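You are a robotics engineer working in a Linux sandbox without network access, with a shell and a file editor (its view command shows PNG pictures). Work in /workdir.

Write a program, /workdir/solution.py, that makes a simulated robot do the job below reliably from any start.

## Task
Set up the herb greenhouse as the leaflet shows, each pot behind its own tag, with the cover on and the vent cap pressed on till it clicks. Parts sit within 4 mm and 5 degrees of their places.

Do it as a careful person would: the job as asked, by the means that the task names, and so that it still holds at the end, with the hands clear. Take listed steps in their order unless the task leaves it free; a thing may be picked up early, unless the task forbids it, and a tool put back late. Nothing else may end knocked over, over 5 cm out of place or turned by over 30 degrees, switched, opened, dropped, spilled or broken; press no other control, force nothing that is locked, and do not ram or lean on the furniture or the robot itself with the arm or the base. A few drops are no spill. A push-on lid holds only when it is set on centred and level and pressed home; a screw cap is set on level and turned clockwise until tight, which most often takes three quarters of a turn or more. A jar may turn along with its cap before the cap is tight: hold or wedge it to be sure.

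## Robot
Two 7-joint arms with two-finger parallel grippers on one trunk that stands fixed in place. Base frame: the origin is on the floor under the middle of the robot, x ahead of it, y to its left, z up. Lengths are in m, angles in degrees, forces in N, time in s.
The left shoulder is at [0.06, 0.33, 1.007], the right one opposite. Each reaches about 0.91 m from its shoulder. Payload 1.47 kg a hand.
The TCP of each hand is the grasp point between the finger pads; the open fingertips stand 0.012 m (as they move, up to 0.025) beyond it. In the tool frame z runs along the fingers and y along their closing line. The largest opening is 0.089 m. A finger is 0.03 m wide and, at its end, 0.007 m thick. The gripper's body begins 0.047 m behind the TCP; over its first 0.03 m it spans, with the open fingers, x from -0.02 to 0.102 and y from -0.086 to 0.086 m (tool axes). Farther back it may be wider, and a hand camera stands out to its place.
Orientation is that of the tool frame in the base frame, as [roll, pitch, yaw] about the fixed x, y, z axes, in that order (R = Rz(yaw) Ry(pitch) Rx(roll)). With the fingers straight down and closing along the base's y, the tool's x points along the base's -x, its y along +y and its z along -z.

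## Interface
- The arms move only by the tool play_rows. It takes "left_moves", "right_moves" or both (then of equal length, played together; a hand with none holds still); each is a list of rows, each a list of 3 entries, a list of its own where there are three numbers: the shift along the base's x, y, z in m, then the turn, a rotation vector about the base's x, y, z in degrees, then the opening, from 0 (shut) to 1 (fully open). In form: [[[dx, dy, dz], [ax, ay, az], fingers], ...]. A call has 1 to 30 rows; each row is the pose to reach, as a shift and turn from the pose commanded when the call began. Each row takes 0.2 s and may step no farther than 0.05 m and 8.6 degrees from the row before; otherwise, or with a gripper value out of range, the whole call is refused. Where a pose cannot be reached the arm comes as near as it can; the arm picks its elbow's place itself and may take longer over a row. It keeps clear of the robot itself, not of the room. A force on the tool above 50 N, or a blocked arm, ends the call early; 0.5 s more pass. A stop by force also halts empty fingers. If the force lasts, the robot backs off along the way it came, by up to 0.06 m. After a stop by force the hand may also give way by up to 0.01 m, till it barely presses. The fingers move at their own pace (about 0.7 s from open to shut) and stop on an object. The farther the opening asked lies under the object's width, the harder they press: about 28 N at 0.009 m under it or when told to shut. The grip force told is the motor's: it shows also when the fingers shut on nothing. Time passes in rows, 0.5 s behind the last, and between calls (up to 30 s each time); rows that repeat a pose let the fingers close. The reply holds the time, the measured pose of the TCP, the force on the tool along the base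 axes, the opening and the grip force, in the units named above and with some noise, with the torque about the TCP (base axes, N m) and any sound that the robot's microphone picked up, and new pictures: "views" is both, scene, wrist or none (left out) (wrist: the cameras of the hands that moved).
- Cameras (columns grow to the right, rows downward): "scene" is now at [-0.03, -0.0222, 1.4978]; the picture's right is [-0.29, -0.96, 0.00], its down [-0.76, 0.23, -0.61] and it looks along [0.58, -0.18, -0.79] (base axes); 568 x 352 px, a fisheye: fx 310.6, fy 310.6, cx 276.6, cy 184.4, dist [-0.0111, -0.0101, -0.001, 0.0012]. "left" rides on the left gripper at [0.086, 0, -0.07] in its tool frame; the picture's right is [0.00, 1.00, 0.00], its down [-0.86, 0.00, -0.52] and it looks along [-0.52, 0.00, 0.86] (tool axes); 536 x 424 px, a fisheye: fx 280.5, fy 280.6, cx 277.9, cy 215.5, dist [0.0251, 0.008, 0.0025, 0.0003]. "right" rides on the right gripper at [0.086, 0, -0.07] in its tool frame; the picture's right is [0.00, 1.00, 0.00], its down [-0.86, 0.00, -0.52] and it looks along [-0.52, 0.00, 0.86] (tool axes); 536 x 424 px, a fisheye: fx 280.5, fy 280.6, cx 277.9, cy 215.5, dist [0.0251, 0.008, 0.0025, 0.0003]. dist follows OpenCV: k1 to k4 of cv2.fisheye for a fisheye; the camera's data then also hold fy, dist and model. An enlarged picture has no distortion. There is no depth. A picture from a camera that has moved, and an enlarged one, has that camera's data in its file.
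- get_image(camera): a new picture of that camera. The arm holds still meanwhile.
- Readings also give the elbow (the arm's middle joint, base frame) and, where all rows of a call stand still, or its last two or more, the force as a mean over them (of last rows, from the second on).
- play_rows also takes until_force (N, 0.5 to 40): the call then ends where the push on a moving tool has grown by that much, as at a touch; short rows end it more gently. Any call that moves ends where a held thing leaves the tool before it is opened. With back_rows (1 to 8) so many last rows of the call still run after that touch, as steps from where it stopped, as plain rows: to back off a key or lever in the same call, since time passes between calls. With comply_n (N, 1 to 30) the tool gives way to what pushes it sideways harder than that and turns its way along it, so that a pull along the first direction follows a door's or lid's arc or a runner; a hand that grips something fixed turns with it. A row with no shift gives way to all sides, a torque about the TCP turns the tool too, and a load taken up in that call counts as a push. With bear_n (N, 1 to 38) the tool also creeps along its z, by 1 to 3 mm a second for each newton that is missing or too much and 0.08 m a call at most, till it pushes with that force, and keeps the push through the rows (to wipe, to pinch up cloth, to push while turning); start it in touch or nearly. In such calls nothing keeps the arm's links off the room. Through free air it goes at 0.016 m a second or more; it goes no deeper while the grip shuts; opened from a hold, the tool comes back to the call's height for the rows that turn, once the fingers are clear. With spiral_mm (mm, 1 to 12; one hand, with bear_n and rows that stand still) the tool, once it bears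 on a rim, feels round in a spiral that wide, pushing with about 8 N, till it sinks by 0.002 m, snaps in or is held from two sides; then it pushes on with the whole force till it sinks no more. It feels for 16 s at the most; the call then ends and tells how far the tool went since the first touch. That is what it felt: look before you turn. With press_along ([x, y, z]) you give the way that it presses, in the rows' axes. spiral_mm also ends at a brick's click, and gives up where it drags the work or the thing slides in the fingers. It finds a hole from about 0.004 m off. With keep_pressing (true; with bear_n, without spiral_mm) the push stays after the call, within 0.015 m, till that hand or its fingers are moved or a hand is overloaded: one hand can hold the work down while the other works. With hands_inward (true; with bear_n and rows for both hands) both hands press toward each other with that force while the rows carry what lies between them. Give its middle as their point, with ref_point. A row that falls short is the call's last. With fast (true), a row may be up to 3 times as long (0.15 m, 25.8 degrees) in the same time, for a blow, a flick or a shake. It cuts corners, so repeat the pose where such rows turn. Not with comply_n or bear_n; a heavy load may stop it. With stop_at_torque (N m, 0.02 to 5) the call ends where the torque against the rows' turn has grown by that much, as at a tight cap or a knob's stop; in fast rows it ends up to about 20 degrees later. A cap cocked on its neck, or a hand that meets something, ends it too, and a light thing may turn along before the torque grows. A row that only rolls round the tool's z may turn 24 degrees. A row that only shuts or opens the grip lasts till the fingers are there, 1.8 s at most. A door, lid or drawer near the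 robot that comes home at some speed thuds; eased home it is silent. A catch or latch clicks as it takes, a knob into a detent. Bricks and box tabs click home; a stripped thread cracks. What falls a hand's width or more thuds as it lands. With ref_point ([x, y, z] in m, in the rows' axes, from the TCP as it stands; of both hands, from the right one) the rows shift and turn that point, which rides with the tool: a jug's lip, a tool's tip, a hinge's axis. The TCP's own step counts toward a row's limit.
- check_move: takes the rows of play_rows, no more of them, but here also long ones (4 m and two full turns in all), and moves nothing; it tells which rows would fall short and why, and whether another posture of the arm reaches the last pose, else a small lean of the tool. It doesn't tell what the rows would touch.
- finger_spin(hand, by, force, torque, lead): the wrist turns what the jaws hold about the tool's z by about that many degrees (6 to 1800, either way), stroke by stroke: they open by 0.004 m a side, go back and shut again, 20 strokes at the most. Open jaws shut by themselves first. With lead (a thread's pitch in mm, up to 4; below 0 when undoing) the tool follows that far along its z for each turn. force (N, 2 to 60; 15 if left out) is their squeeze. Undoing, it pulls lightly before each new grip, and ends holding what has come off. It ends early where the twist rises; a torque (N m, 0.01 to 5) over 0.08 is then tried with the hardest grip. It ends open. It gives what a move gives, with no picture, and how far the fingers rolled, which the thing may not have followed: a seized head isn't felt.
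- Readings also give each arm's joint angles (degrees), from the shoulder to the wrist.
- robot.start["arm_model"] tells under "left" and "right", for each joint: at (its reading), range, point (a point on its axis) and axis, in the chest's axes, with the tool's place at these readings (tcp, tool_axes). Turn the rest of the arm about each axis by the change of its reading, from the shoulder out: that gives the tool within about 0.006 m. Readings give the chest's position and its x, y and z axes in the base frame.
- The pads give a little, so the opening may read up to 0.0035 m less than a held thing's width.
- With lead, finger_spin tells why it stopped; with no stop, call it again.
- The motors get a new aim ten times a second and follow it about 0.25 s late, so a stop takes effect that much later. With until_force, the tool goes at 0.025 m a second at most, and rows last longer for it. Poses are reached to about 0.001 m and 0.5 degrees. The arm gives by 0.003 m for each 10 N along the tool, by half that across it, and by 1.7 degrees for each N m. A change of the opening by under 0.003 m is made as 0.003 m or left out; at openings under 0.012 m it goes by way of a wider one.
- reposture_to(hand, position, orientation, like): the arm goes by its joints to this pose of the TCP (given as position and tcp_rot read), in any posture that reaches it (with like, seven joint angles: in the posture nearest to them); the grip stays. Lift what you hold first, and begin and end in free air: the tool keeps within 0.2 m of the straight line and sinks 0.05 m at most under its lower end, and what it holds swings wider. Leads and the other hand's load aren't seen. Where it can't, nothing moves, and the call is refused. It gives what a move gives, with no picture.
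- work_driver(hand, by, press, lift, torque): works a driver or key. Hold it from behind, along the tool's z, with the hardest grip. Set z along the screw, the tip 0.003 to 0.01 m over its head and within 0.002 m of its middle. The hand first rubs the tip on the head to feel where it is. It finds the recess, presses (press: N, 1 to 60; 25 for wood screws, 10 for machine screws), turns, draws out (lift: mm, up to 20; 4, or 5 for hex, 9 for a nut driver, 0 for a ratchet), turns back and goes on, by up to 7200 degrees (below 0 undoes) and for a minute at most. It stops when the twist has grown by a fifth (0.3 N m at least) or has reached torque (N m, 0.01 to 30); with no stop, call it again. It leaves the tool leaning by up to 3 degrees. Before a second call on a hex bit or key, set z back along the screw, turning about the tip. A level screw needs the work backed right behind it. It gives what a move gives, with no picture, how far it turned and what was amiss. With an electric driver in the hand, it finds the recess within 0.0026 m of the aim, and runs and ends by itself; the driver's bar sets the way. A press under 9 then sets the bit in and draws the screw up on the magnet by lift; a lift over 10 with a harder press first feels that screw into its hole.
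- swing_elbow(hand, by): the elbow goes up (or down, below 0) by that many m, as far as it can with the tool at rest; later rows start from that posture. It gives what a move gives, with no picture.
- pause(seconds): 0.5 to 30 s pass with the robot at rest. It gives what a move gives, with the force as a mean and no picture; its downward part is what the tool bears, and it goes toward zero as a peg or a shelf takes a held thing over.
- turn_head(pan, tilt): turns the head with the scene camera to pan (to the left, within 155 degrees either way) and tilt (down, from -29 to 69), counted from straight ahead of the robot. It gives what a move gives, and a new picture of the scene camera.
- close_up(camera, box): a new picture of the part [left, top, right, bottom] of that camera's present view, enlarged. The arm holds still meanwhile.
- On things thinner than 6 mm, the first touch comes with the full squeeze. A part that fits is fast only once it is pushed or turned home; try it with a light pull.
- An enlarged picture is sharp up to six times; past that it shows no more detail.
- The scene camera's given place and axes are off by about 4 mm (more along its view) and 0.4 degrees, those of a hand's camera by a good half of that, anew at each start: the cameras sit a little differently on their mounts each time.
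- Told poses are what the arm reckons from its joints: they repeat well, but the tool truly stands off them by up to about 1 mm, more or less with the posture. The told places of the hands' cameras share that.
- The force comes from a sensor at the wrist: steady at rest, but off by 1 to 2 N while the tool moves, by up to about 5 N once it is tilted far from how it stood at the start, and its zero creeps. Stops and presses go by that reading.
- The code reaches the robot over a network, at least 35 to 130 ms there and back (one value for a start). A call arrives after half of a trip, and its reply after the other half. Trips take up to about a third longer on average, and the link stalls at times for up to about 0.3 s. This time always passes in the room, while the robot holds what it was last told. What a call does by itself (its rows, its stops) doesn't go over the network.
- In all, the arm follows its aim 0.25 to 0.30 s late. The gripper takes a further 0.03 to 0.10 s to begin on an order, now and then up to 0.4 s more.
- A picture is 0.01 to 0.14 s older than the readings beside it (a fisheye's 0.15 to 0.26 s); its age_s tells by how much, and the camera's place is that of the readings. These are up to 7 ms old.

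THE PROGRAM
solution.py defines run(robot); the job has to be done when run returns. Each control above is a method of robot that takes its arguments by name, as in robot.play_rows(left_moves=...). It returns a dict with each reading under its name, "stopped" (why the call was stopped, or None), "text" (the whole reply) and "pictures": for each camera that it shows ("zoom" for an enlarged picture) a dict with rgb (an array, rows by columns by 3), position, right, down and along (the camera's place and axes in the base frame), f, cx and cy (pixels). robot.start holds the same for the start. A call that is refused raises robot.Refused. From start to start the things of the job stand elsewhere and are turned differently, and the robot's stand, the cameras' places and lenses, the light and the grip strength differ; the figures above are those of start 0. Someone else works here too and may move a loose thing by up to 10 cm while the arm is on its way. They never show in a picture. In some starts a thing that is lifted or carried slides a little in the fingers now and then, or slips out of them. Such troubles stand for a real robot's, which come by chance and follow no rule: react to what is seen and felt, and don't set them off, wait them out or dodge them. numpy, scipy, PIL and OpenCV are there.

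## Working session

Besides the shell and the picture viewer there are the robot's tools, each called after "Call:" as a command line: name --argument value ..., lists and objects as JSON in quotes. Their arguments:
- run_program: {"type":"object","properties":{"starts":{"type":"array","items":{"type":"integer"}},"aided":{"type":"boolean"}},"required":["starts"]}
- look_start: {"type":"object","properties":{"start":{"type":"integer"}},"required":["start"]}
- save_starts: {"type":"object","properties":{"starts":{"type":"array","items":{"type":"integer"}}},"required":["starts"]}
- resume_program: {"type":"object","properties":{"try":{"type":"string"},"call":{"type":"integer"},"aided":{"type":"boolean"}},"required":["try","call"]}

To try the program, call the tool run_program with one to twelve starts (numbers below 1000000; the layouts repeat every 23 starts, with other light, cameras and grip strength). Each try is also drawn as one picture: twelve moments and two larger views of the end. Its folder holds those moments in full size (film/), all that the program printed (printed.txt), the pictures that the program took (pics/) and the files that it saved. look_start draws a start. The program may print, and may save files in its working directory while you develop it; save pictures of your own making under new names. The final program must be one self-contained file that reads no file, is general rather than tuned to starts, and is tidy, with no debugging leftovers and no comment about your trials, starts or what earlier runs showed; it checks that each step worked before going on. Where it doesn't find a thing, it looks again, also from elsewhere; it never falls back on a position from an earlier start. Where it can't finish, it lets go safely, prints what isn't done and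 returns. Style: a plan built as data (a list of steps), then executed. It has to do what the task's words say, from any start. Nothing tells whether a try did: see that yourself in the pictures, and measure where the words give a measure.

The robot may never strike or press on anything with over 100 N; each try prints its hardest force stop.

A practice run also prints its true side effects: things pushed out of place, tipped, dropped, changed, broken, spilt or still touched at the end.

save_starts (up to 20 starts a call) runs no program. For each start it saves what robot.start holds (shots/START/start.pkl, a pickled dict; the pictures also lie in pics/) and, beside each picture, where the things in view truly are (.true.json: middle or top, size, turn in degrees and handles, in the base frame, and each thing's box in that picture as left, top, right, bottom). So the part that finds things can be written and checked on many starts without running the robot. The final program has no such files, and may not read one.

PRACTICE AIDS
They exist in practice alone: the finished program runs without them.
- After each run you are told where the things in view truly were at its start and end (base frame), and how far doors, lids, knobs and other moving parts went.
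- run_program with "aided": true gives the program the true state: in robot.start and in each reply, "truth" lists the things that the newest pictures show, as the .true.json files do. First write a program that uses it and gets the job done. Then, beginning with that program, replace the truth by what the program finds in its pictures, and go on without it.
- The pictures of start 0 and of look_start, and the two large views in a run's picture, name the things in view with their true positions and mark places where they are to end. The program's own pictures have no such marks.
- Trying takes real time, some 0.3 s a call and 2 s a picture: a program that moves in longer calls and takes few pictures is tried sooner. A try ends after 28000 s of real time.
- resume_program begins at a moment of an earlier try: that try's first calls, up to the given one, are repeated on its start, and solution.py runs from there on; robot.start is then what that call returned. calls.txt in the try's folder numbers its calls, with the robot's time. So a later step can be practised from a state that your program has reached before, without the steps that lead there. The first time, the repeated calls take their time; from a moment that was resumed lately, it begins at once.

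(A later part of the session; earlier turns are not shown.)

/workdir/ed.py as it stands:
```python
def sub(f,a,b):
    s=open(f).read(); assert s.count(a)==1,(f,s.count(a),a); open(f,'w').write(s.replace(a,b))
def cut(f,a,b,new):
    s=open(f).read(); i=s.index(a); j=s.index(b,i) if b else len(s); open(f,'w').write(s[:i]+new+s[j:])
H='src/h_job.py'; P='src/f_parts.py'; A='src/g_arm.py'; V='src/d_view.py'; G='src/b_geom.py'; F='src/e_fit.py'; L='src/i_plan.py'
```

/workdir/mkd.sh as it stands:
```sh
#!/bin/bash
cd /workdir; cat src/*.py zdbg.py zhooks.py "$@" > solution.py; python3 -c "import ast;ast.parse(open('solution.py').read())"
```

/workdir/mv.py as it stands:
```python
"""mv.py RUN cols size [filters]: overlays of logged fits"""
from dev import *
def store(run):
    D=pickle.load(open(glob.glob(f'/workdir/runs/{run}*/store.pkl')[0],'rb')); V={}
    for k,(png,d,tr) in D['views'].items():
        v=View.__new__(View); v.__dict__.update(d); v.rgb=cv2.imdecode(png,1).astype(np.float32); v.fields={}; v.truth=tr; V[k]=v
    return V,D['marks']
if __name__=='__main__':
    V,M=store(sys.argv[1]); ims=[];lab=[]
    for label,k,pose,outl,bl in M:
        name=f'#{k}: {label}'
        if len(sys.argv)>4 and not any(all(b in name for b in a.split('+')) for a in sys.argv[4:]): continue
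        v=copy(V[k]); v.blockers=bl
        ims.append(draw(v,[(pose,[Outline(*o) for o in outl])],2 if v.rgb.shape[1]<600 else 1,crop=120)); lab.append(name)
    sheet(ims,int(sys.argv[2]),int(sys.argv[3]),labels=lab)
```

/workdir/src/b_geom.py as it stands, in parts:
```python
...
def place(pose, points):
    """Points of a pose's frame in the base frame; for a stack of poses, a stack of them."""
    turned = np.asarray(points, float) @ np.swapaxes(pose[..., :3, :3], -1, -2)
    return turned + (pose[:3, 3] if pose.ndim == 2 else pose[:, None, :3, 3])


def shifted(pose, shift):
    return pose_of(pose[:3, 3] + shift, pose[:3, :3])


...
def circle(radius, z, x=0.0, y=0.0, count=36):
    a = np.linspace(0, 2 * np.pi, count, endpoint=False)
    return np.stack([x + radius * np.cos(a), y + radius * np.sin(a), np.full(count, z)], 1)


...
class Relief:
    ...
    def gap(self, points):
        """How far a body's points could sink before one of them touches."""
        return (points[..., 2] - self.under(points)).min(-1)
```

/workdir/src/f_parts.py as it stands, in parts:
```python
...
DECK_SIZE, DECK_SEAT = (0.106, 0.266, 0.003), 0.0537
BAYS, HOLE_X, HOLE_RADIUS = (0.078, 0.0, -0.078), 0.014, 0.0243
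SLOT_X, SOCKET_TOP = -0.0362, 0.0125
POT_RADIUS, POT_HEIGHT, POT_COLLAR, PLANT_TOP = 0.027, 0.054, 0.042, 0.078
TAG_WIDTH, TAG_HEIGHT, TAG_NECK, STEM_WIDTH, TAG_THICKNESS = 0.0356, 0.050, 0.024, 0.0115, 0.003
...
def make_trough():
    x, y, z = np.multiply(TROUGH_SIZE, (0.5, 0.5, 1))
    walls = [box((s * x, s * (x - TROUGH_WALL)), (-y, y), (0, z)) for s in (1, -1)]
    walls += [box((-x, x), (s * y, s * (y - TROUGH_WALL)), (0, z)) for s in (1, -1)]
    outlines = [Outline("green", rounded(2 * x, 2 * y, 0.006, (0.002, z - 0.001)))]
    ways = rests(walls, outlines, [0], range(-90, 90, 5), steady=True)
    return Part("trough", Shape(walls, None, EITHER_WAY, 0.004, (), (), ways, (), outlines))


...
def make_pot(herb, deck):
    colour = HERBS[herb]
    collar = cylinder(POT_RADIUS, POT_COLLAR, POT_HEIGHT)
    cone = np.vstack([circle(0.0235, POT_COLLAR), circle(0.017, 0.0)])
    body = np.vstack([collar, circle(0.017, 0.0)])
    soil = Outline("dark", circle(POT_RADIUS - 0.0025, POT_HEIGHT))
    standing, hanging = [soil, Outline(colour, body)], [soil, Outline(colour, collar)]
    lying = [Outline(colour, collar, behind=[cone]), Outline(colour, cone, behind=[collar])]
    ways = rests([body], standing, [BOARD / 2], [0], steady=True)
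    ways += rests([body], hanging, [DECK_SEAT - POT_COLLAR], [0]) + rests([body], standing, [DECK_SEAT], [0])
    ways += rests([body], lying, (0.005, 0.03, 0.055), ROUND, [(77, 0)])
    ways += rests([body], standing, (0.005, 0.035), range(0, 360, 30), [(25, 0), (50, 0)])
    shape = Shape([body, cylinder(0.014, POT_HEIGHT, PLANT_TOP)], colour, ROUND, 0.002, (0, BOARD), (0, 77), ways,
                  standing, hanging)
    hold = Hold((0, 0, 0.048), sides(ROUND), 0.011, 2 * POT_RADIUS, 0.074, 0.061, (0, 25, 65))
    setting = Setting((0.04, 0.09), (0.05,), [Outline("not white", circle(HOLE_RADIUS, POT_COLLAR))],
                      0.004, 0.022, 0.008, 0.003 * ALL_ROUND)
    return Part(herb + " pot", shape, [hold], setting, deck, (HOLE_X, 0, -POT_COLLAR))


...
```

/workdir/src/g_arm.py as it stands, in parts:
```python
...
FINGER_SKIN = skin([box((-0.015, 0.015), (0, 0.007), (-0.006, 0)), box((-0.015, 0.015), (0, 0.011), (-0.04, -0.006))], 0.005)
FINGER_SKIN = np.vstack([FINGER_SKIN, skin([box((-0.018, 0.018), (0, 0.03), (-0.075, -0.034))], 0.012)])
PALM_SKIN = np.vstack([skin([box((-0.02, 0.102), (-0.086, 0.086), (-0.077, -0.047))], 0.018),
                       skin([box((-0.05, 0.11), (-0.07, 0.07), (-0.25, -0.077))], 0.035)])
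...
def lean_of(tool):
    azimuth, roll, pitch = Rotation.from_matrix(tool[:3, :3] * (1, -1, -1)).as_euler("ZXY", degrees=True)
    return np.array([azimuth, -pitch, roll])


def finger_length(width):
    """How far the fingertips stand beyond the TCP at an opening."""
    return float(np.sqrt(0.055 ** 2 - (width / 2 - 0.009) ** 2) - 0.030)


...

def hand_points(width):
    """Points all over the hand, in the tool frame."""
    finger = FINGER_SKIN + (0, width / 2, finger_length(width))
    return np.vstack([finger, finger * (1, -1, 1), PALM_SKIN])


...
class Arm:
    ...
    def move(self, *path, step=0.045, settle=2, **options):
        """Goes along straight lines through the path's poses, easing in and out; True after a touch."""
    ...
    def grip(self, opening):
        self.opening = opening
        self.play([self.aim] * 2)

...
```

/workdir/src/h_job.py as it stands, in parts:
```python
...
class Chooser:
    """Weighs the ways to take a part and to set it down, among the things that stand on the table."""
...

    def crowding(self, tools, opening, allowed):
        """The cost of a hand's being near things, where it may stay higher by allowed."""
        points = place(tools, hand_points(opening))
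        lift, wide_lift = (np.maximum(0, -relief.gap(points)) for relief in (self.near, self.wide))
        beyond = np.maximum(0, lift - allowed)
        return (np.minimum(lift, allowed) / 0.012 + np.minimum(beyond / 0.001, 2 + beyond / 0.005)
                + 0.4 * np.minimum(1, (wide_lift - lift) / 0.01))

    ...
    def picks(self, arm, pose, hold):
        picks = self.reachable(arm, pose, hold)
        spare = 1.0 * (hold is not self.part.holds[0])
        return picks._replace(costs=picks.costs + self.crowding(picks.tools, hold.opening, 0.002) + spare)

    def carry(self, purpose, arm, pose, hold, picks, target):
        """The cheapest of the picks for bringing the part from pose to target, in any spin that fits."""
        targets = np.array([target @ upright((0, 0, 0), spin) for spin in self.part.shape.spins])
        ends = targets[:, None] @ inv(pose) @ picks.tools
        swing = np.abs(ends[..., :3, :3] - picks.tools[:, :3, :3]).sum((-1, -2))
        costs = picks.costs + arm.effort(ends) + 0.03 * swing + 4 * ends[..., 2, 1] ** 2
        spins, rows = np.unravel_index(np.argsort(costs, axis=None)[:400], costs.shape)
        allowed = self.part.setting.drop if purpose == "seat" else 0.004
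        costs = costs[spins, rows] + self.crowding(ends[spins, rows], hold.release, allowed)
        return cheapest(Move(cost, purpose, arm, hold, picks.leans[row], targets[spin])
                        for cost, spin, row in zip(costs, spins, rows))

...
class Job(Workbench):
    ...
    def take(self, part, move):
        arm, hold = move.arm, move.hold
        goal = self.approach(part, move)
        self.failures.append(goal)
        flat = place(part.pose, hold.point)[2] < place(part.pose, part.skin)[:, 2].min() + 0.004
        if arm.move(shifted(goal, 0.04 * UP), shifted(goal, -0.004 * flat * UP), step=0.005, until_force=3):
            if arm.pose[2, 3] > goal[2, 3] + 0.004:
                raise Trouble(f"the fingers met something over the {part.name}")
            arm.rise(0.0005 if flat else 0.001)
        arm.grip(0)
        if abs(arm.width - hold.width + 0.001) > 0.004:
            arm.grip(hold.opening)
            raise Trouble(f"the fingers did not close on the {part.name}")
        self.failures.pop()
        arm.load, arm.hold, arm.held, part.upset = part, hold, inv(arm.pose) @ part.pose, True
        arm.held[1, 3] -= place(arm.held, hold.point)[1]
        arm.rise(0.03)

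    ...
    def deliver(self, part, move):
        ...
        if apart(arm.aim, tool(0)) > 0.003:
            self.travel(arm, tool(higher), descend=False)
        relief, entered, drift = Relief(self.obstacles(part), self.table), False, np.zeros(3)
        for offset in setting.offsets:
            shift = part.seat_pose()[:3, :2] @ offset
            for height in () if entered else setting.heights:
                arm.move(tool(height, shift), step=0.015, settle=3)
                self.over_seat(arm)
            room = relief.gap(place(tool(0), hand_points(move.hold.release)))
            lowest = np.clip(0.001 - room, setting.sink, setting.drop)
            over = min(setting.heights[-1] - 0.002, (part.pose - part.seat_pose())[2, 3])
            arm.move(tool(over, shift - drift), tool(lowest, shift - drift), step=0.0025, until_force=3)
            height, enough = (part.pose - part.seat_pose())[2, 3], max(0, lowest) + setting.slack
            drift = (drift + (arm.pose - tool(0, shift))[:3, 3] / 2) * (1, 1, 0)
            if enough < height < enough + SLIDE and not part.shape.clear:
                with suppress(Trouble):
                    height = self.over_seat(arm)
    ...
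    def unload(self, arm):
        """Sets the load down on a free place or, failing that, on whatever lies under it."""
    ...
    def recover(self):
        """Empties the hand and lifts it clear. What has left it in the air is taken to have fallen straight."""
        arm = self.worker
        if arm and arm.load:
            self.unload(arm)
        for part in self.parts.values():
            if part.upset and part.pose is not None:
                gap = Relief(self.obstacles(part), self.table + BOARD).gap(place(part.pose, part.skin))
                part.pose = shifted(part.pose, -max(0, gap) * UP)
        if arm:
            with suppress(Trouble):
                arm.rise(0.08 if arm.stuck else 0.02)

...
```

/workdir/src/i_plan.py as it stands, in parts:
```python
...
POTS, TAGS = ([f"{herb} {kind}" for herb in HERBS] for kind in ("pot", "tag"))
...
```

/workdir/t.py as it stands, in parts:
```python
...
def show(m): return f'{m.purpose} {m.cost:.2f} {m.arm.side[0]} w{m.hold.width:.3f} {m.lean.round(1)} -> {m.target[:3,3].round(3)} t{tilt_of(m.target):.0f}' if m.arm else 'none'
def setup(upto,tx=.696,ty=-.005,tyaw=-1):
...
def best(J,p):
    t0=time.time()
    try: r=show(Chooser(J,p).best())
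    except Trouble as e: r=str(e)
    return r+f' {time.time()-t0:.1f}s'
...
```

```bash
cd /workdir && grep -E 'search trough' runs/030_start*/log.txt | grep -v '^[^]]*\[  7 ' | awk -F: '!s[$1]++' | cut -c1-150; sed -n '/=== LOOK OVER/,$p' runs/030_start11/log.txt | head -64 | grep -v ' search' | cut -c1-190
```

```text
runs/030_start11/log.txt:[ 12  27.0] search trough 1.00 rest 0 [717.8 107.7 738.4] y-7.9 t0.0 | err [-1.2 -0.3 -1.6] yaw 0.1 true tilt 0
runs/030_start23/log.txt:[ 12  26.7] search trough 1.00 rest 0 [724.8   5.1 739.2] y-6.2 t0.0 | err [-0.2  0.1 -0.8] yaw -0.2 true tilt 0
runs/030_start24/log.txt:[ 12  27.2] search trough 1.00 rest 0 [713.   97.6 738.9] y4.1 t0.0 | err [-1.  -0.4 -1.1] yaw 0.1 true tilt 0
runs/030_start25/log.txt:[ 12  27.2] search trough 1.00 rest 0 [691.8  56.7 738.6] y-9.5 t0.0 | err [-1.2  0.7 -1.4] yaw 0.5 true tilt 0
runs/030_start26/log.txt:[ 12  28.8] search trough 1.00 rest 0 [696.8  -5.3 740.1] y-10.6 t0.0 | err [0.8 1.7 0.1] yaw 0.4 true tilt 0
runs/030_start27/log.txt:[ 12  28.0] search trough 1.00 rest 0 [705.1 -11.1 740. ] y-0.7 t0.0 | err [ 1.1 -0.1  0. ] yaw 0.3 true tilt 0
[287 493.1] === LOOK OVER
[289 495.8]   . l play 10 [732.8 185.4 886.3] w 0.0883 g 0.0 F [ 0.5  0.4 -0.8] [ 7 36  7 84 -6 44  4]  
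[290 495.8]   TROUBLE in check_seated the basil pot does not sit in its place
[290 495.8]  seated basil pot sup 1.00 seen 1.00 moved [ 0.1 -0.   3.9 -0.3 -0.4 -0.6] | err [-0.1  0.5  0. ] yaw 0.0 true tilt 0
[290 495.8]  seated basil pot sup 0.43 seen 1.00 moved [-1.  -1.5  0.5 -3.4  0.6 -0. ] | err [-0.6  1.1 -3.4] yaw 0.0 true tilt 0
[290 495.8]  === PUT basil pot
[291 498.1]   . l play 8 [688.4 117.5 939.5] w 0.0883 g 0.1 F [ 0.8  1.4 -0.6] [ 10  22  10 106  -8  23   6]  
[293 500.5]   . l play 8 [742.4 183.2 912.3] w 0.0883 g 0.0 F [ 0.3  0.5 -0.6] [ 7 37  8 79 -6 49  3]  
[295 503.5]    . l play 7 [734.6 256.7 902.5] w 0.0883 g 0.1 F [ 0.6  0.9 -0.5] [-2 29  9 99 -3 28 -5]  
[297 505.9]    . l play 9 [724.9 115.8 904. ] w 0.0883 g 0.1 F [ 0.4  0.5 -0.7] [13 38  7 79 -8 49 10]  
[298 505.9]   closer basil pot 0.96 rest 1 [741.9 183.3 754.5] y0.1 t0.2 | err [-0.2  0.3  0.5] yaw 0.0 true tilt 0
[298 505.9]   TAKE basil pot seat 0.61 l [-44.9  25.    0.1   0.3] -> [743.7 183.8 750.1] y-7.8 t0.0
[299 510.3]    . l play 10 [745.  180.7 869.3] w 0.0736 g 0.1 F [ 0.6  1.1 -0.7] [-10  40  24  88   0  34 -38]  
[300 510.3]   take basil pot sup 0.81 seen 1.00 moved [ 0.2 -0.2 -0.  -0.6 -0.5 -0.4] | err [-0.3  0.5  0.4] yaw 0.0 true tilt 0
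[300 510.3]      check sup 1.00 seen 1.00
[301 513.8]   . l play 14 [744.1 180.2 819.3] w 0.0736 g 0.2 F [ 0.6  1.  -0.5] [ -9  45  23  90   0  28 -39]  
[302 515.1]   . l play 2 [745.6 180.1 821.2] w 0.0536 g 27.3 F [ 1.6  1.2 -1. ] [ -9  45  23  89  -1  29 -40] stopped in row 2 (left hand): the force on the tool passed its limit a 
[302 515.1]   TROUBLE in put the left arm fell short of its aim (stopped in row 2 (left hand): the force on the tool passed its limit at 50 N (the readings are from after the stop); the comm
[302 515.1]  TROUBLE in look_over the left arm fell short of its aim (stopped in row 2 (left hand): the force on the tool passed its limit at 50 N (the readings are from after the stop); the
[302 515.1] === RECOVER
[303 517.1]  . l play 7 [746.  179.7 902.2] w 0.0536 g 27.3 F [ 0.4  1.  -1.2] [-10  38  24  86   1  38 -38]  
[303 517.1] === LOOK OVER
[305 521.4]   . l play 18 [ 450.3  527.9 1050.7] w 0.0536 g 27.6 F [ 0.3  0.  -1.2] [-35 -15   5 122   7  65 -33]  
[306 522.3]   . l repo 0 [ 450.4  527.9 1050.6] w 0.0536 g 27.3 F [ 0.4  0.  -1.3] [-32 -15   2 122   6  65 -32]  
[307 526.1]   . l play 16 [733.7 256.9 882.8] w 0.0888 g 0.0 F [ 0.7  0.9 -0.5] [-6 31 14 99 -8 26 -1]  HEARD thud, thud
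[308 526.1]   TROUBLE in check_seated the basil pot does not sit in its place
[308 526.1]  seated basil pot sup 0.48 seen 1.00 moved [-2.  -1.8 -9.9 -0.2  0.1 -0.4] | err [ 221.7 -434.8  753.2] yaw 0.0 true tilt 77
[308 526.1]  seated basil pot sup 0.18 seen 1.00 moved [-1.1 -1.4 -1.1  0.3  0.1  0.1] | err [ -0.3   0.3 -86. ] yaw 0.0 true tilt 0
[308 526.1]  === PUT basil pot
[309 528.6]   . l play 9 [704.3 112.3 940.7] w 0.0888 g 0.0 F [ 0.7  1.2 -0.5] [  6  27  15  96 -12  34   8]  
[311 531.0]   . l play 8 [742.  183.6 916.3] w 0.0888 g 0.1 F [ 0.3  0.5 -0.6] [  3  37  12  78 -10  50   5]  
[313 534.4]    . l play 9 [617.4 251.  881.3] w 0.0888 g 0.1 F [ 0.6  0.7 -0.5] [ -4  13  12 124  -6  24   5]  
[315 536.5]    . l play 7 [617.2 180.5 882.2] w 0.0888 g 0.1 F [ 0.3  0.6 -0.4] [  3  17  13 116 -10  33  15]  
[316 536.5]   closer basil pot 0.34 rest 3 [619.3 235.  794.7] y-106.7 t91.4 | err [ 137.9 -387.5  767.8] yaw 0.0 true tilt 77
[317 540.5]   . l play 9 [696.1 193.8 997.2] w 0.0888 g 0.0 F [ 0.8  1.6 -0.6] [ -1  14  13 110  -7  22   5]  
[319 543.9]   . l play 8 [ 734.7  112.9 1001.7] w 0.0888 g 0.1 F [ 0.4  0.8 -0.6] [  9  33  13  72 -11  55  12]  
[321 549.4]   . l play 18 [ 449.9  527.4 1049.6] w 0.0888 g 0.0 F [ 0.2  0.  -0.6] [-19 -15  -9 122   2  65 -29]  
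[322 550.4]   . l repo 0 [ 449.8  527.6 1049.9] w 0.0888 g 0.0 F [ 0.   0.3 -0.8] [-29 -15   0 122   5  65 -31]  
[328 562.7]   . r play 26 [484.  273.  908.8] w 0.0888 g 0.0 F [-0.3  0.3 -0.4] [ 33  48  35  70 -33  50  16]  
[329 562.7]   calibrate 0.83 [-3.9 -0.3  4.4 -0.   0.   0. ]
[331 566.2]    . r play 9 [524.2 146.5 932.2] w 0.0888 g 0.0 F [-0.3  0.1 -0.6] [  8  29  41 104 -31  26  13]  
[332 566.2]    calibrate 0.87 [-3.9 -0.4  4.5  0.  -0.  -0. ]
[334 568.7]    . r play 9 [432.6 256.1 937.2] w 0.0888 g 0.0 F [ 0.2 -0.3 -0.1] [ 32  41  38  76 -31  57  22]  
[335 568.7]    calibrate 0.93 [-3.9 -0.4  4.5 -0.  -0.  -0. ]
[336 568.7]   closer basil pot 0.32 rest 5 [430.7 214.1 846.2] y-151.8 t90.9 | err [ -50.8 -408.9  819.6] yaw 0.0 true tilt 77
[337 572.5]   . r play 8 [404.8 283.  988. ] w 0.0888 g 0.1 F [-0.4 -0.1 -0.3] [ 29  30  39  94 -40  32  32]  
```

```bash
cd /workdir && cat > t3.py <<'E'
from ed import *
sub(P,'POT_RADIUS, POT_HEIGHT, POT_COLLAR, PLANT_TOP = 0.027, 0.054, 0.042, 0.078','POT_RADIUS, POT_HEIGHT, POT_COLLAR, POT_DEPTH, PLANT_TOP = 0.027, 0.054, 0.042, 0.040, 0.078')
sub(P,'[DECK_SEAT - POT_COLLAR]','[DECK_SEAT - POT_DEPTH]')
sub(P,'circle(HOLE_RADIUS, POT_COLLAR))],\n                      0.004, 0.022,','circle(HOLE_RADIUS, POT_DEPTH))],\n                      0.001, 0.02,')
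sub(P,'(HOLE_X, 0, -POT_COLLAR)','(HOLE_X, 0, -POT_DEPTH)')
sub(P,'EITHER_WAY, 0.004, (), (), ways','EITHER_WAY, 0.004, [0], (), ways')
sub(A,'''def hand_points(width):
    """Points all over the hand, in the tool frame."""
    finger = FINGER_SKIN + (0, width / 2, finger_length(width))
    return np.vstack([finger, finger * (1, -1, 1), PALM_SKIN])''','''def hand_points(*widths):
    """Points all over the hand, with the fingers at each of the widths, in the tool frame."""
    finger = np.vstack([FINGER_SKIN + (0, width / 2, finger_length(width)) for width in widths])
    return np.vstack([finger, finger * (1, -1, 1), PALM_SKIN])''')
sub(H,'''    def crowding(self, tools, opening, allowed):
        """The cost of a hand's being near things, where it may stay higher by allowed."""
        points = place(tools, hand_points(opening))''','''    def crowding(self, tools, widths, allowed):
        """The cost of a hand's being near things, where it may stay higher by allowed."""
        points = place(tools, hand_points(*widths))''')
sub(H,'self.crowding(picks.tools, hold.opening, 0.002)','self.crowding(picks.tools, (hold.opening, hold.width), 0.001)')
sub(H,'self.crowding(ends[spins, rows], hold.release, allowed)','self.crowding(ends[spins, rows], (hold.release, hold.width), allowed)')
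sub(H,'place(tool(0), hand_points(move.hold.release))','place(tool(0), hand_points(move.hold.release, move.hold.width))')
sub(H,'''        if arm and arm.load:
            self.unload(arm)
''','''        if arm and arm.load:
            self.unload(arm)
        elif arm and arm.width > arm.opening + 0.002:
            arm.grip(arm.width + 0.008)
''')
sub(H,'''        if abs(arm.width - hold.width + 0.001) > 0.004:
            arm.grip(hold.opening)
''','''        if abs(arm.width - hold.width + 0.001) > 0.004:
''')
E
python3 t3.py; python3 - <<'E'
from t import *
for tx,ty,tyaw in ((.696,-.005,-1),(.718,-.049,-15),(.719,.108,-8)):
  for name in ['deck']+POTS+TAGS[:1]+['cover','cap']:
    J,p=setup(name,tx,ty,tyaw); J.worker=None; C=Chooser(J,p); m=C.best(); h=m.hold
    tool=m.target@inv(p.pose)@C.tool(p.pose,h,m.lean)
    print(tx,ty,tyaw,name,show(m)[:50],'az',round(lean_of(tool)[0]-tyaw),'lift',round(-1000*C.near.gap(place(tool,hand_points(h.release,h.width)))))
J,p=setup('cover'); 
for n in POTS:
    p=J.parts[n]; p.upset=True; p.pose=shifted(p.pose,(0,0,0.004)); print(n,best(J,p))
E
```

```text
0.696 -0.005 -1 deck seat 0.25 r w0.024 [-268.   20.    0.    0.] -> [  az 0 lift -24
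0.696 -0.005 -1 basil pot seat 0.53 l w0.054 [-60.  25.   0.   0.] -> [0.711 az -60 lift 3
0.696 -0.005 -1 chives pot seat 0.25 l w0.054 [15. 25.  0.  0.] -> [ 0.71  -0 az 15 lift 3
0.696 -0.005 -1 sage pot seat 0.53 r w0.054 [60. 25.  0.  0.] -> [ 0.709 -0 az 60 lift 3
0.696 -0.005 -1 basil tag seat 0.01 l w0.036 [ 0. 20.  0.  0.] -> [0.661 0.0 az 0 lift -16
0.696 -0.005 -1 cover seat 0.10 r w0.028 [-43.  25.   0.   0.] -> [ 0.69 az 45 lift -45
0.696 -0.005 -1 cap seat 0.25 l w0.037 [-60.  20.   0.   0.] -> [ 0.69 az -45 lift -14
0.718 -0.049 -15 deck seat 0.28 r w0.024 [-268.   20.    0.    0.] -> [  az 0 lift -22
0.718 -0.049 -15 basil pot seat 0.47 l w0.054 [-60.  30.   0.   0.] -> [0.752 az -45 lift 3
0.718 -0.049 -15 chives pot seat 0.28 l w0.054 [-30.  25.   0.   0.] -> [ 0.73 az 0 lift 3
0.718 -0.049 -15 sage pot seat 0.55 r w0.054 [45. 25.  0.  0.] -> [ 0.711 -0 az 60 lift 3
0.718 -0.049 -15 basil tag seat 0.03 l w0.036 [ 0. 20.  0.  0.] -> [0.703 0.0 az 0 lift -16
0.718 -0.049 -15 cover seat 0.09 r w0.028 [-43.  25.   0.   0.] -> [ 0.71 az 45 lift -45
0.718 -0.049 -15 cap seat 0.39 l w0.037 [-60.  25.   0.   0.] -> [ 0.71 az -15 lift -14
0.719 0.108 -8 deck seat 0.72 r w0.024 [-268.   25.    0.    0.] -> [0 az 0 lift -21
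0.719 0.108 -8 basil pot seat 0.49 l w0.054 [-45.  30.   0.   0.] -> [0.744 az -45 lift 3
0.719 0.108 -8 chives pot seat 0.26 l w0.054 [-60.  25.   0.   0.] -> [0.733 az -45 lift 3
0.719 0.108 -8 sage pot seat 0.55 l w0.054 [60. 25.  0.  0.] -> [0.722 0.0 az 45 lift 3
0.719 0.108 -8 basil tag seat 0.02 l w0.036 [ 0. 20.  0.  0.] -> [0.694 0.1 az 0 lift -16
0.719 0.108 -8 cover seat 0.26 r w0.028 [-43.  35.   0.   0.] -> [0.719 az 45 lift -42
0.719 0.108 -8 cap seat 0.23 l w0.037 [-45.  20.   0.   0.] -> [0.719 az -30 lift -14
basil pot seat 0.94 l w0.054 [-46.   15.    0.    0.3] -> [0.711 0.073 0.754] t0 0.4s
chives pot seat 0.63 l w0.054 [-1. 25.  0.  0.] -> [ 0.71  -0.005  0.754] t0 0.3s
sage pot seat 1.35 r w0.054 [44.  25.   0.   0.3] -> [ 0.709 -0.083  0.754] t0 0.3s
```

```bash
cd /workdir && ./mkd.sh
```

```text
(no output)
```

Call:
run_program --starts '[11,28,29,30,31,32,33,34]' --aided true

```text
start 11: the program ran to its end; ended at 393 s after 216 calls; force stops 0; side effects: none; picture: runs/031_start11/film.png
truly, at the start (base frame, m): herb trough middle [0.719, 0.108, 0.771], turned -98.0 degrees; pot deck middle [0.676, -0.139, 0.777], turned 1.0 degrees; basil pot middle [0.673, 0.341, 0.789], turned -89.0 degrees; basil tag middle [0.762, 0.443, 0.775], turned -89.0 degrees; chives pot middle [0.763, 0.343, 0.789], turned -39.0 degrees; chives tag middle [0.632, 0.441, 0.775], turned -89.0 degrees; sage pot middle [0.583, 0.331, 0.789], turned 7.0 degrees; sage tag middle [0.697, 0.442, 0.775], turned -89.0 degrees; clear cover middle [0.678, -0.27, 0.798], turned 1.0 degrees; vent cap middle [0.571, 0.44, 0.757], turned -89.0 degrees
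truly, at the end (base frame, m): herb trough middle [0.719, 0.108, 0.771], turned -98.0 degrees; pot deck middle [0.719, 0.109, 0.805], turned -98.0 degrees; basil pot middle [0.744, 0.184, 0.793], turned -98.0 degrees; basil tag middle [0.695, 0.192, 0.807], turned -98.0 degrees; chives pot middle [0.733, 0.106, 0.793], turned -36.0 degrees; chives tag middle [0.684, 0.114, 0.807], turned -98.0 degrees; sage pot middle [0.721, 0.03, 0.793], turned -2.0 degrees; sage tag middle [0.673, 0.037, 0.807], turned -98.0 degrees; clear cover middle [0.719, 0.11, 0.842], turned 82.0 degrees; vent cap middle [0.719, 0.11, 0.889], turned -95.0 degrees; left herb greenhouse board middle [0.687, 0.387, 0.758], turned -89.0 degrees
The greenhouse is set up.
calls 216 time 393.2

start 28: the program ran to its end; ended at 431 s after 234 calls; force stops 0; side effects: none; picture: runs/031_start28/film.png
truly, at the start (base frame, m): herb trough middle [0.706, 0.112, 0.771], turned -84.0 degrees; pot deck middle [0.696, -0.153, 0.777], turned -3.0 degrees; basil pot middle [0.675, 0.34, 0.789], turned -90.0 degrees; basil tag middle [0.765, 0.44, 0.775], turned -90.0 degrees; chives pot middle [0.75, 0.338, 0.789], turned -91.0 degrees; chives tag middle [0.635, 0.44, 0.775], turned -90.0 degrees; sage pot middle [0.585, 0.34, 0.789], turned 10.0 degrees; sage tag middle [0.7, 0.44, 0.775], turned -90.0 degrees; clear cover middle [0.69, -0.284, 0.798], turned -3.0 degrees; vent cap middle [0.575, 0.44, 0.757], turned -90.0 degrees; left herb greenhouse board middle [0.69, 0.385, 0.758], turned -90.0 degrees
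truly, at the end (base frame, m): herb trough middle [0.706, 0.112, 0.771], turned -84.0 degrees; pot deck middle [0.707, 0.112, 0.805], turned -84.0 degrees; basil pot middle [0.714, 0.191, 0.793], turned -84.0 degrees; basil tag middle [0.663, 0.186, 0.807], turned -84.0 degrees; chives pot middle [0.721, 0.114, 0.793], turned -85.0 degrees; chives tag middle [0.672, 0.108, 0.807], turned -84.0 degrees; sage pot middle [0.729, 0.037, 0.793], turned 5.0 degrees; sage tag middle [0.68, 0.031, 0.807], turned -84.0 degrees; clear cover middle [0.707, 0.112, 0.842], turned 96.0 degrees; vent cap middle [0.707, 0.112, 0.889], turned -116.0 degrees; left herb greenhouse board middle [0.69, 0.385, 0.758], turned -90.0 degrees
The greenhouse is set up.
calls 234 time 431.1

start 29: the program ran to its end; ended at 615 s after 328 calls; force stops 0; side effects: none; picture: runs/031_start29/film.png
truly, at the start (base frame, m): herb trough middle [0.696, -0.005, 0.771], turned -91.0 degrees; pot deck middle [0.669, -0.236, 0.777], turned 2.0 degrees; basil pot middle [0.675, 0.24, 0.789], turned -90.0 degrees; basil tag middle [0.766, 0.34, 0.775], turned -90.0 degrees; chives pot middle [0.765, 0.24, 0.789], turned -40.0 degrees; chives tag middle [0.636, 0.34, 0.775], turned -90.0 degrees; sage pot middle [0.601, 0.229, 0.789], turned 81.0 degrees; sage tag middle [0.701, 0.34, 0.775], turned -90.0 degrees; clear cover middle [0.674, -0.367, 0.798], turned 2.0 degrees; vent cap middle [0.575, 0.34, 0.757], turned -90.0 degrees; left herb greenhouse board middle [0.69, 0.285, 0.758], turned -90.0 degrees; right herb greenhouse board middle [0.671, -0.301, 0.751], turned -88.0 degrees
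truly, at the end (base frame, m): herb trough middle [0.696, -0.005, 0.771], turned -91.0 degrees; pot deck middle [0.697, -0.005, 0.805], turned -91.0 degrees; basil pot middle [0.712, 0.073, 0.793], turned 180.0 degrees; basil tag middle [0.662, 0.073, 0.807], turned -90.0 degrees; chives pot middle [0.711, -0.005, 0.793], turned -41.0 degrees; chives tag middle [0.661, -0.005, 0.807], turned -91.0 degrees; sage pot middle [0.71, -0.083, 0.793], turned 79.0 degrees; sage tag middle [0.661, -0.083, 0.807], turned -91.0 degrees; clear cover middle [0.697, -0.004, 0.842], turned 89.0 degrees; vent cap middle [0.697, -0.004, 0.889], turned -75.0 degrees; right herb greenhouse board middle [0.671, -0.301, 0.751], turned -88.0 degrees
put the cover on: the cover does not go down on its seat
The greenhouse is set up.
calls 328 time 614.5

start 30: the program ran to its end; ended at 448 s after 233 calls; force stops 0; side effects: none; picture: runs/031_start30/film.png
truly, at the start (base frame, m): herb trough middle [0.709, -0.002, 0.771], turned -100.0 degrees; pot deck middle [0.699, -0.239, 0.777], turned -1.0 degrees; basil pot middle [0.673, 0.243, 0.789], turned -89.0 degrees; basil tag middle [0.761, 0.345, 0.775], turned -89.0 degrees; chives pot middle [0.763, 0.245, 0.789], turned -39.0 degrees; chives tag middle [0.632, 0.342, 0.775], turned -89.0 degrees; sage pot middle [0.598, 0.236, 0.789], turned 26.0 degrees; sage tag middle [0.697, 0.344, 0.775], turned -89.0 degrees; clear cover middle [0.696, -0.37, 0.798], turned -1.0 degrees; vent cap middle [0.571, 0.341, 0.757], turned -89.0 degrees
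truly, at the end (base frame, m): herb trough middle [0.709, -0.002, 0.771], turned -100.0 degrees; pot deck middle [0.71, -0.001, 0.805], turned -100.0 degrees; basil pot middle [0.739, 0.074, 0.793], turned 170.0 degrees; basil tag middle [0.689, 0.082, 0.807], turned -101.0 degrees; chives pot middle [0.725, -0.004, 0.793], turned -37.0 degrees; chives tag middle [0.675, 0.005, 0.807], turned -101.0 degrees; sage pot middle [0.71, -0.08, 0.793], turned 15.0 degrees; sage tag middle [0.661, -0.072, 0.807], turned -101.0 degrees; clear cover middle [0.71, -0.001, 0.842], turned 79.0 degrees; vent cap middle [0.71, -0.001, 0.889], turned -70.0 degrees
The greenhouse is set up.
calls 233 time 448.1

start 31: the program ran to its end; ended at 569 s after 286 calls; force stops 0; side effects: none; picture: runs/031_start31/film.png
truly, at the start (base frame, m): herb trough middle [0.73, -0.014, 0.771], turned -85.0 degrees; pot deck middle [0.674, -0.248, 0.777], turned -1.0 degrees; basil pot middle [0.675, 0.24, 0.789], turned -90.0 degrees; basil tag middle [0.766, 0.34, 0.775], turned -90.0 degrees; chives pot middle [0.765, 0.24, 0.789], turned -40.0 degrees; chives tag middle [0.636, 0.34, 0.775], turned -90.0 degrees; sage pot middle [0.567, 0.224, 0.789], turned -36.0 degrees; sage tag middle [0.701, 0.34, 0.775], turned -90.0 degrees; clear cover middle [0.671, -0.379, 0.798], turned -1.0 degrees; vent cap middle [0.575, 0.34, 0.757], turned -90.0 degrees; right herb greenhouse board middle [0.672, -0.313, 0.751], turned -91.0 degrees
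truly, at the end (base frame, m): herb trough middle [0.73, -0.014, 0.771], turned -85.0 degrees; pot deck middle [0.731, -0.014, 0.805], turned -85.0 degrees; basil pot middle [0.739, 0.066, 0.793], turned -85.0 degrees; basil tag middle [0.689, 0.061, 0.807], turned 95.0 degrees; chives pot middle [0.745, -0.012, 0.793], turned 1.0 degrees; chives tag middle [0.695, -0.016, 0.807], turned -86.0 degrees; sage pot middle [0.751, -0.09, 0.793], turned -57.0 degrees; sage tag middle [0.702, -0.094, 0.807], turned -85.0 degrees; clear cover middle [0.731, -0.013, 0.843], turned 95.0 degrees; vent cap middle [0.731, -0.013, 0.889], turned -85.0 degrees; right herb greenhouse board middle [0.672, -0.313, 0.751], turned -91.0 degrees
hang the chives pot in its hole: the chives pot is no longer where it was
hang the sage pot in its hole: the sage pot slipped out of the fingers
stick the basil tag in its slot: the basil tag slipped out of the fingers
The greenhouse is set up.
calls 286 time 568.9

start 32: the program did not end by itself; ended at 366 s after 183 calls; force stops 0; side effects: hp cover is still touched; picture: runs/031_start32/film.png
truly, at the start (base frame, m): herb trough middle [0.725, 0.092, 0.771], turned -82.0 degrees; pot deck middle [0.693, -0.152, 0.777], turned 2.0 degrees; basil pot middle [0.669, 0.338, 0.789], turned -88.0 degrees; basil tag middle [0.755, 0.441, 0.775], turned -88.0 degrees; chives pot middle [0.771, 0.329, 0.789], turned -146.0 degrees; chives tag middle [0.625, 0.436, 0.775], turned -88.0 degrees; sage pot middle [0.579, 0.334, 0.789], turned 12.0 degrees; sage tag middle [0.69, 0.439, 0.775], turned -88.0 degrees; clear cover middle [0.698, -0.283, 0.798], turned 2.0 degrees; vent cap middle [0.575, 0.418, 0.757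], turned -61.0 degrees; left herb greenhouse board middle [0.682, 0.383, 0.758], turned -88.0 degrees
truly, at the end (base frame, m): herb trough middle [0.725, 0.092, 0.771], turned -82.0 degrees; pot deck middle [0.726, 0.092, 0.805], turned -82.0 degrees; basil pot middle [0.729, 0.172, 0.793], turned -99.0 degrees; basil tag middle [0.679, 0.164, 0.807], turned -82.0 degrees; chives pot middle [0.74, 0.094, 0.793], turned -152.0 degrees; chives tag middle [0.69, 0.087, 0.807], turned -82.0 degrees; sage pot middle [0.75, 0.017, 0.793], turned 23.0 degrees; sage tag middle [0.701, 0.01, 0.807], turned -82.0 degrees; clear cover middle [0.725, 0.091, 0.908], turned 97.0 degrees; vent cap middle [0.575, 0.418, 0.757], turned -61.0 degrees; herb greenhouse leaflet middle [0.976, 0.073, 0.873], turned -91.0 degrees; left herb greenhouse board middle [0.682, 0.383, 0.758], turned -88.0 degrees; right herb greenhouse board middle [0.695, -0.217, 0.751], turned -88.0 degrees

start 33: the program ran to its end; ended at 422 s after 213 calls; force stops 0; side effects: none; picture: runs/031_start33/film.png
truly, at the start (base frame, m): herb trough middle [0.718, -0.049, 0.771], turned -105.0 degrees; pot deck middle [0.699, -0.315, 0.777], turned -5.0 degrees; basil pot middle [0.675, 0.19, 0.789], turned -90.0 degrees; basil tag middle [0.765, 0.29, 0.775], turned -90.0 degrees; chives pot middle [0.779, 0.205, 0.789], turned 24.0 degrees; chives tag middle [0.635, 0.29, 0.775], turned -90.0 degrees; sage pot middle [0.585, 0.19, 0.789], turned 10.0 degrees; sage tag middle [0.7, 0.29, 0.775], turned -90.0 degrees; clear cover middle [0.689, -0.445, 0.798], turned -5.0 degrees; vent cap middle [0.581, 0.278, 0.757], turned -159.0 degrees; left herb greenhouse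 board middle [0.69, 0.235, 0.758], turned -90.0 degrees
truly, at the end (base frame, m): herb trough middle [0.718, -0.049, 0.771], turned -105.0 degrees; pot deck middle [0.719, -0.048, 0.805], turned -105.0 degrees; basil pot middle [0.751, 0.024, 0.793], turned -90.0 degrees; basil tag middle [0.704, 0.036, 0.807], turned -105.0 degrees; chives pot middle [0.733, -0.051, 0.793], turned 24.0 degrees; chives tag middle [0.684, -0.039, 0.807], turned -105.0 degrees; sage pot middle [0.712, -0.127, 0.793], turned 13.0 degrees; sage tag middle [0.664, -0.114, 0.807], turned -105.0 degrees; clear cover middle [0.719, -0.048, 0.842], turned 75.0 degrees; vent cap middle [0.719, -0.048, 0.889], turned -159.0 degrees; right herb greenhouse board middle [0.694, -0.38, 0.751], turned -95.0 degrees
The greenhouse is set up.
calls 213 time 422.4

start 34: the program ran to its end; ended at 495 s after 261 calls; force stops 0; side effects: none; picture: runs/031_start34/film.png
truly, at the start (base frame, m): herb trough middle [0.719, 0.108, 0.771], turned -98.0 degrees; pot deck middle [0.676, -0.139, 0.777], turned 1.0 degrees; basil pot middle [0.673, 0.341, 0.789], turned -89.0 degrees; basil tag middle [0.762, 0.443, 0.775], turned -89.0 degrees; chives pot middle [0.763, 0.343, 0.789], turned -39.0 degrees; chives tag middle [0.632, 0.441, 0.775], turned -89.0 degrees; sage pot middle [0.583, 0.331, 0.789], turned 7.0 degrees; sage tag middle [0.697, 0.442, 0.775], turned -89.0 degrees; clear cover middle [0.678, -0.27, 0.798], turned 1.0 degrees; vent cap middle [0.571, 0.44, 0.757], turned -89.0 degrees; right herb greenhouse board middle [0.677, -0.204, 0.751], turned -89.0 degrees; left herb greenhouse board middle [0.687, 0.387, 0.758], turned -89.0 degrees
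truly, at the end (base frame, m): herb trough middle [0.719, 0.108, 0.771], turned -98.0 degrees; pot deck middle [0.72, 0.108, 0.805], turned -98.0 degrees; basil pot middle [0.745, 0.184, 0.793], turned -113.0 degrees; basil tag middle [0.695, 0.19, 0.807], turned -98.0 degrees; chives pot middle [0.733, 0.107, 0.793], turned -34.0 degrees; chives tag middle [0.685, 0.112, 0.807], turned -98.0 degrees; sage pot middle [0.723, 0.029, 0.793], turned -1.0 degrees; sage tag middle [0.674, 0.035, 0.807], turned -98.0 degrees; clear cover middle [0.718, 0.11, 0.843], turned 82.0 degrees; vent cap middle [0.718, 0.11, 0.889], turned -121.0 degrees; left herb greenhouse board middle [0.687, 0.387, 0.758], turned -89.0 degrees
set the cap on the vent: the cap is upside down
The greenhouse is set up.
calls 261 time 495.0
```

```bash
cd /workdir; tail -12 runs/031_start32/log.txt | cut -c1-200; cat runs/031_start32/printed.txt | tail; ls -la runs/031_start32; tail -3 runs/031_start32/calls.txt; free -m; df -h /workdir | tail -1; for s in 11 28 29 30 31 33 34; do tail -1 runs/031_start$s/log.txt; done
```

```text
[173 305.6]  . l repo 0 [ 450.1  527.9 1050. ] w 0.0888 g 0.0 F [ 0.1 -0.7  0.2] [-29 -15   0 122   5  65 -31]  
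[174 310.6]  . r play 22 [694.9  72.  942.2] w 0.0888 g 0.0 F [ 0.3 -0.8  0. ] [ 16  40  22  78 -22  35  13]  
[175 310.6]  search trough 1.00 rest 0 [723.5  92.9 740. ] y8.1 t0.0 | err [-1.5  0.9  0. ] yaw 0.1 true tilt 0
[176 314.2]  . r play 14 [ 706.5 -281.5  970.5] w 0.0888 g 0.0 F [ 0.2 -0.2 -0.1] [-10  25  18  90  -9  52   5]  
[177 314.2]  search cover 0.81 rest 0 [ 696.  -281.8  750. ] y-88.3 t0.0 | err [-2.   1.2  0.5] yaw -0.3 true tilt 0
[177 314.2]  TAKE cover seat 0.25 r [-58.3  30.    0.    0. ] -> [723.5  92.9 793.7] y8.1 t0.0
[178 318.1]   . r play 14 [ 693.6 -279.1  909.3] w 0.0501 g 0.0 F [ 1.4 -0.8  0.1] [ 14  28  -1  94 -35  53  92]  
[179 318.1]  take cover sup 1.00 seen 1.00 moved [ 0.7  0.7 -0.5  0.   0.   0.1] | err [-1.3  2.  -0. ] yaw -0.2 true tilt 0
[179 318.1]     check sup 1.00 seen 1.00
[180 321.8]  . r play 15 [ 695.1 -277.9  858.1] w 0.0501 g 0.0 F [ 1.1 -0.4  0.2] [ 14  33  -2  95 -38  48  95]  
[181 323.2]  . r play 2 [ 695.1 -277.8  858.2] w 0.0276 g 26.1 F [ 1.6 -0.1  0.1] [ 14  33  -2  95 -38  48  95]  
[182 331.3]  . r play 5 [ 694.8 -278.1  888.1] w 0.0276 g 25.7 F [ 1.1 -0.5 -1.6] [ 14  30  -2  94 -36  51  93]  
total 1924
drwxr-xr-x  4 agent agent    4096 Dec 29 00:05 .
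drwxr-xr-x 85 agent agent    4096 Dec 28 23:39 ..
-rw-r--r--  1 agent agent    3837 Jan  1  1970 calls.txt
drwxr-xr-x  2 agent agent    4096 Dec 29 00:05 film
-rw-r--r--  1 agent agent 1826150 Jan  1  1970 film.png
-rw-r--r--  1 agent agent   29195 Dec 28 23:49 log.txt
drwxr-xr-x  2 agent agent    4096 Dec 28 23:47 pics
-rw-r--r--  1 agent agent       0 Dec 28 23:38 printed.txt
-rw-r--r--  1 agent agent   83668 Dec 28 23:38 solution.py
181 323.2 s play_rows
182 331.3 s play_rows
183 365.7 s play_rows
               total        used        free      shared  buff/cache   available
Mem:            3984         361        3420          13         428        3623
Swap:              0           0           0
/dev/vda        252G  4.7G   77G   6% /
[216 393.2] end; cpu 152.74741932
[234 431.1] end; cpu 191.836433663
[328 614.5] end; cpu 207.20289563199998
[233 448.1] end; cpu 154.06395292099998
[286 568.9] end; cpu 180.576928916
[213 422.4] end; cpu 147.971138512
[261 495.0] end; cpu 158.88222159199998
```

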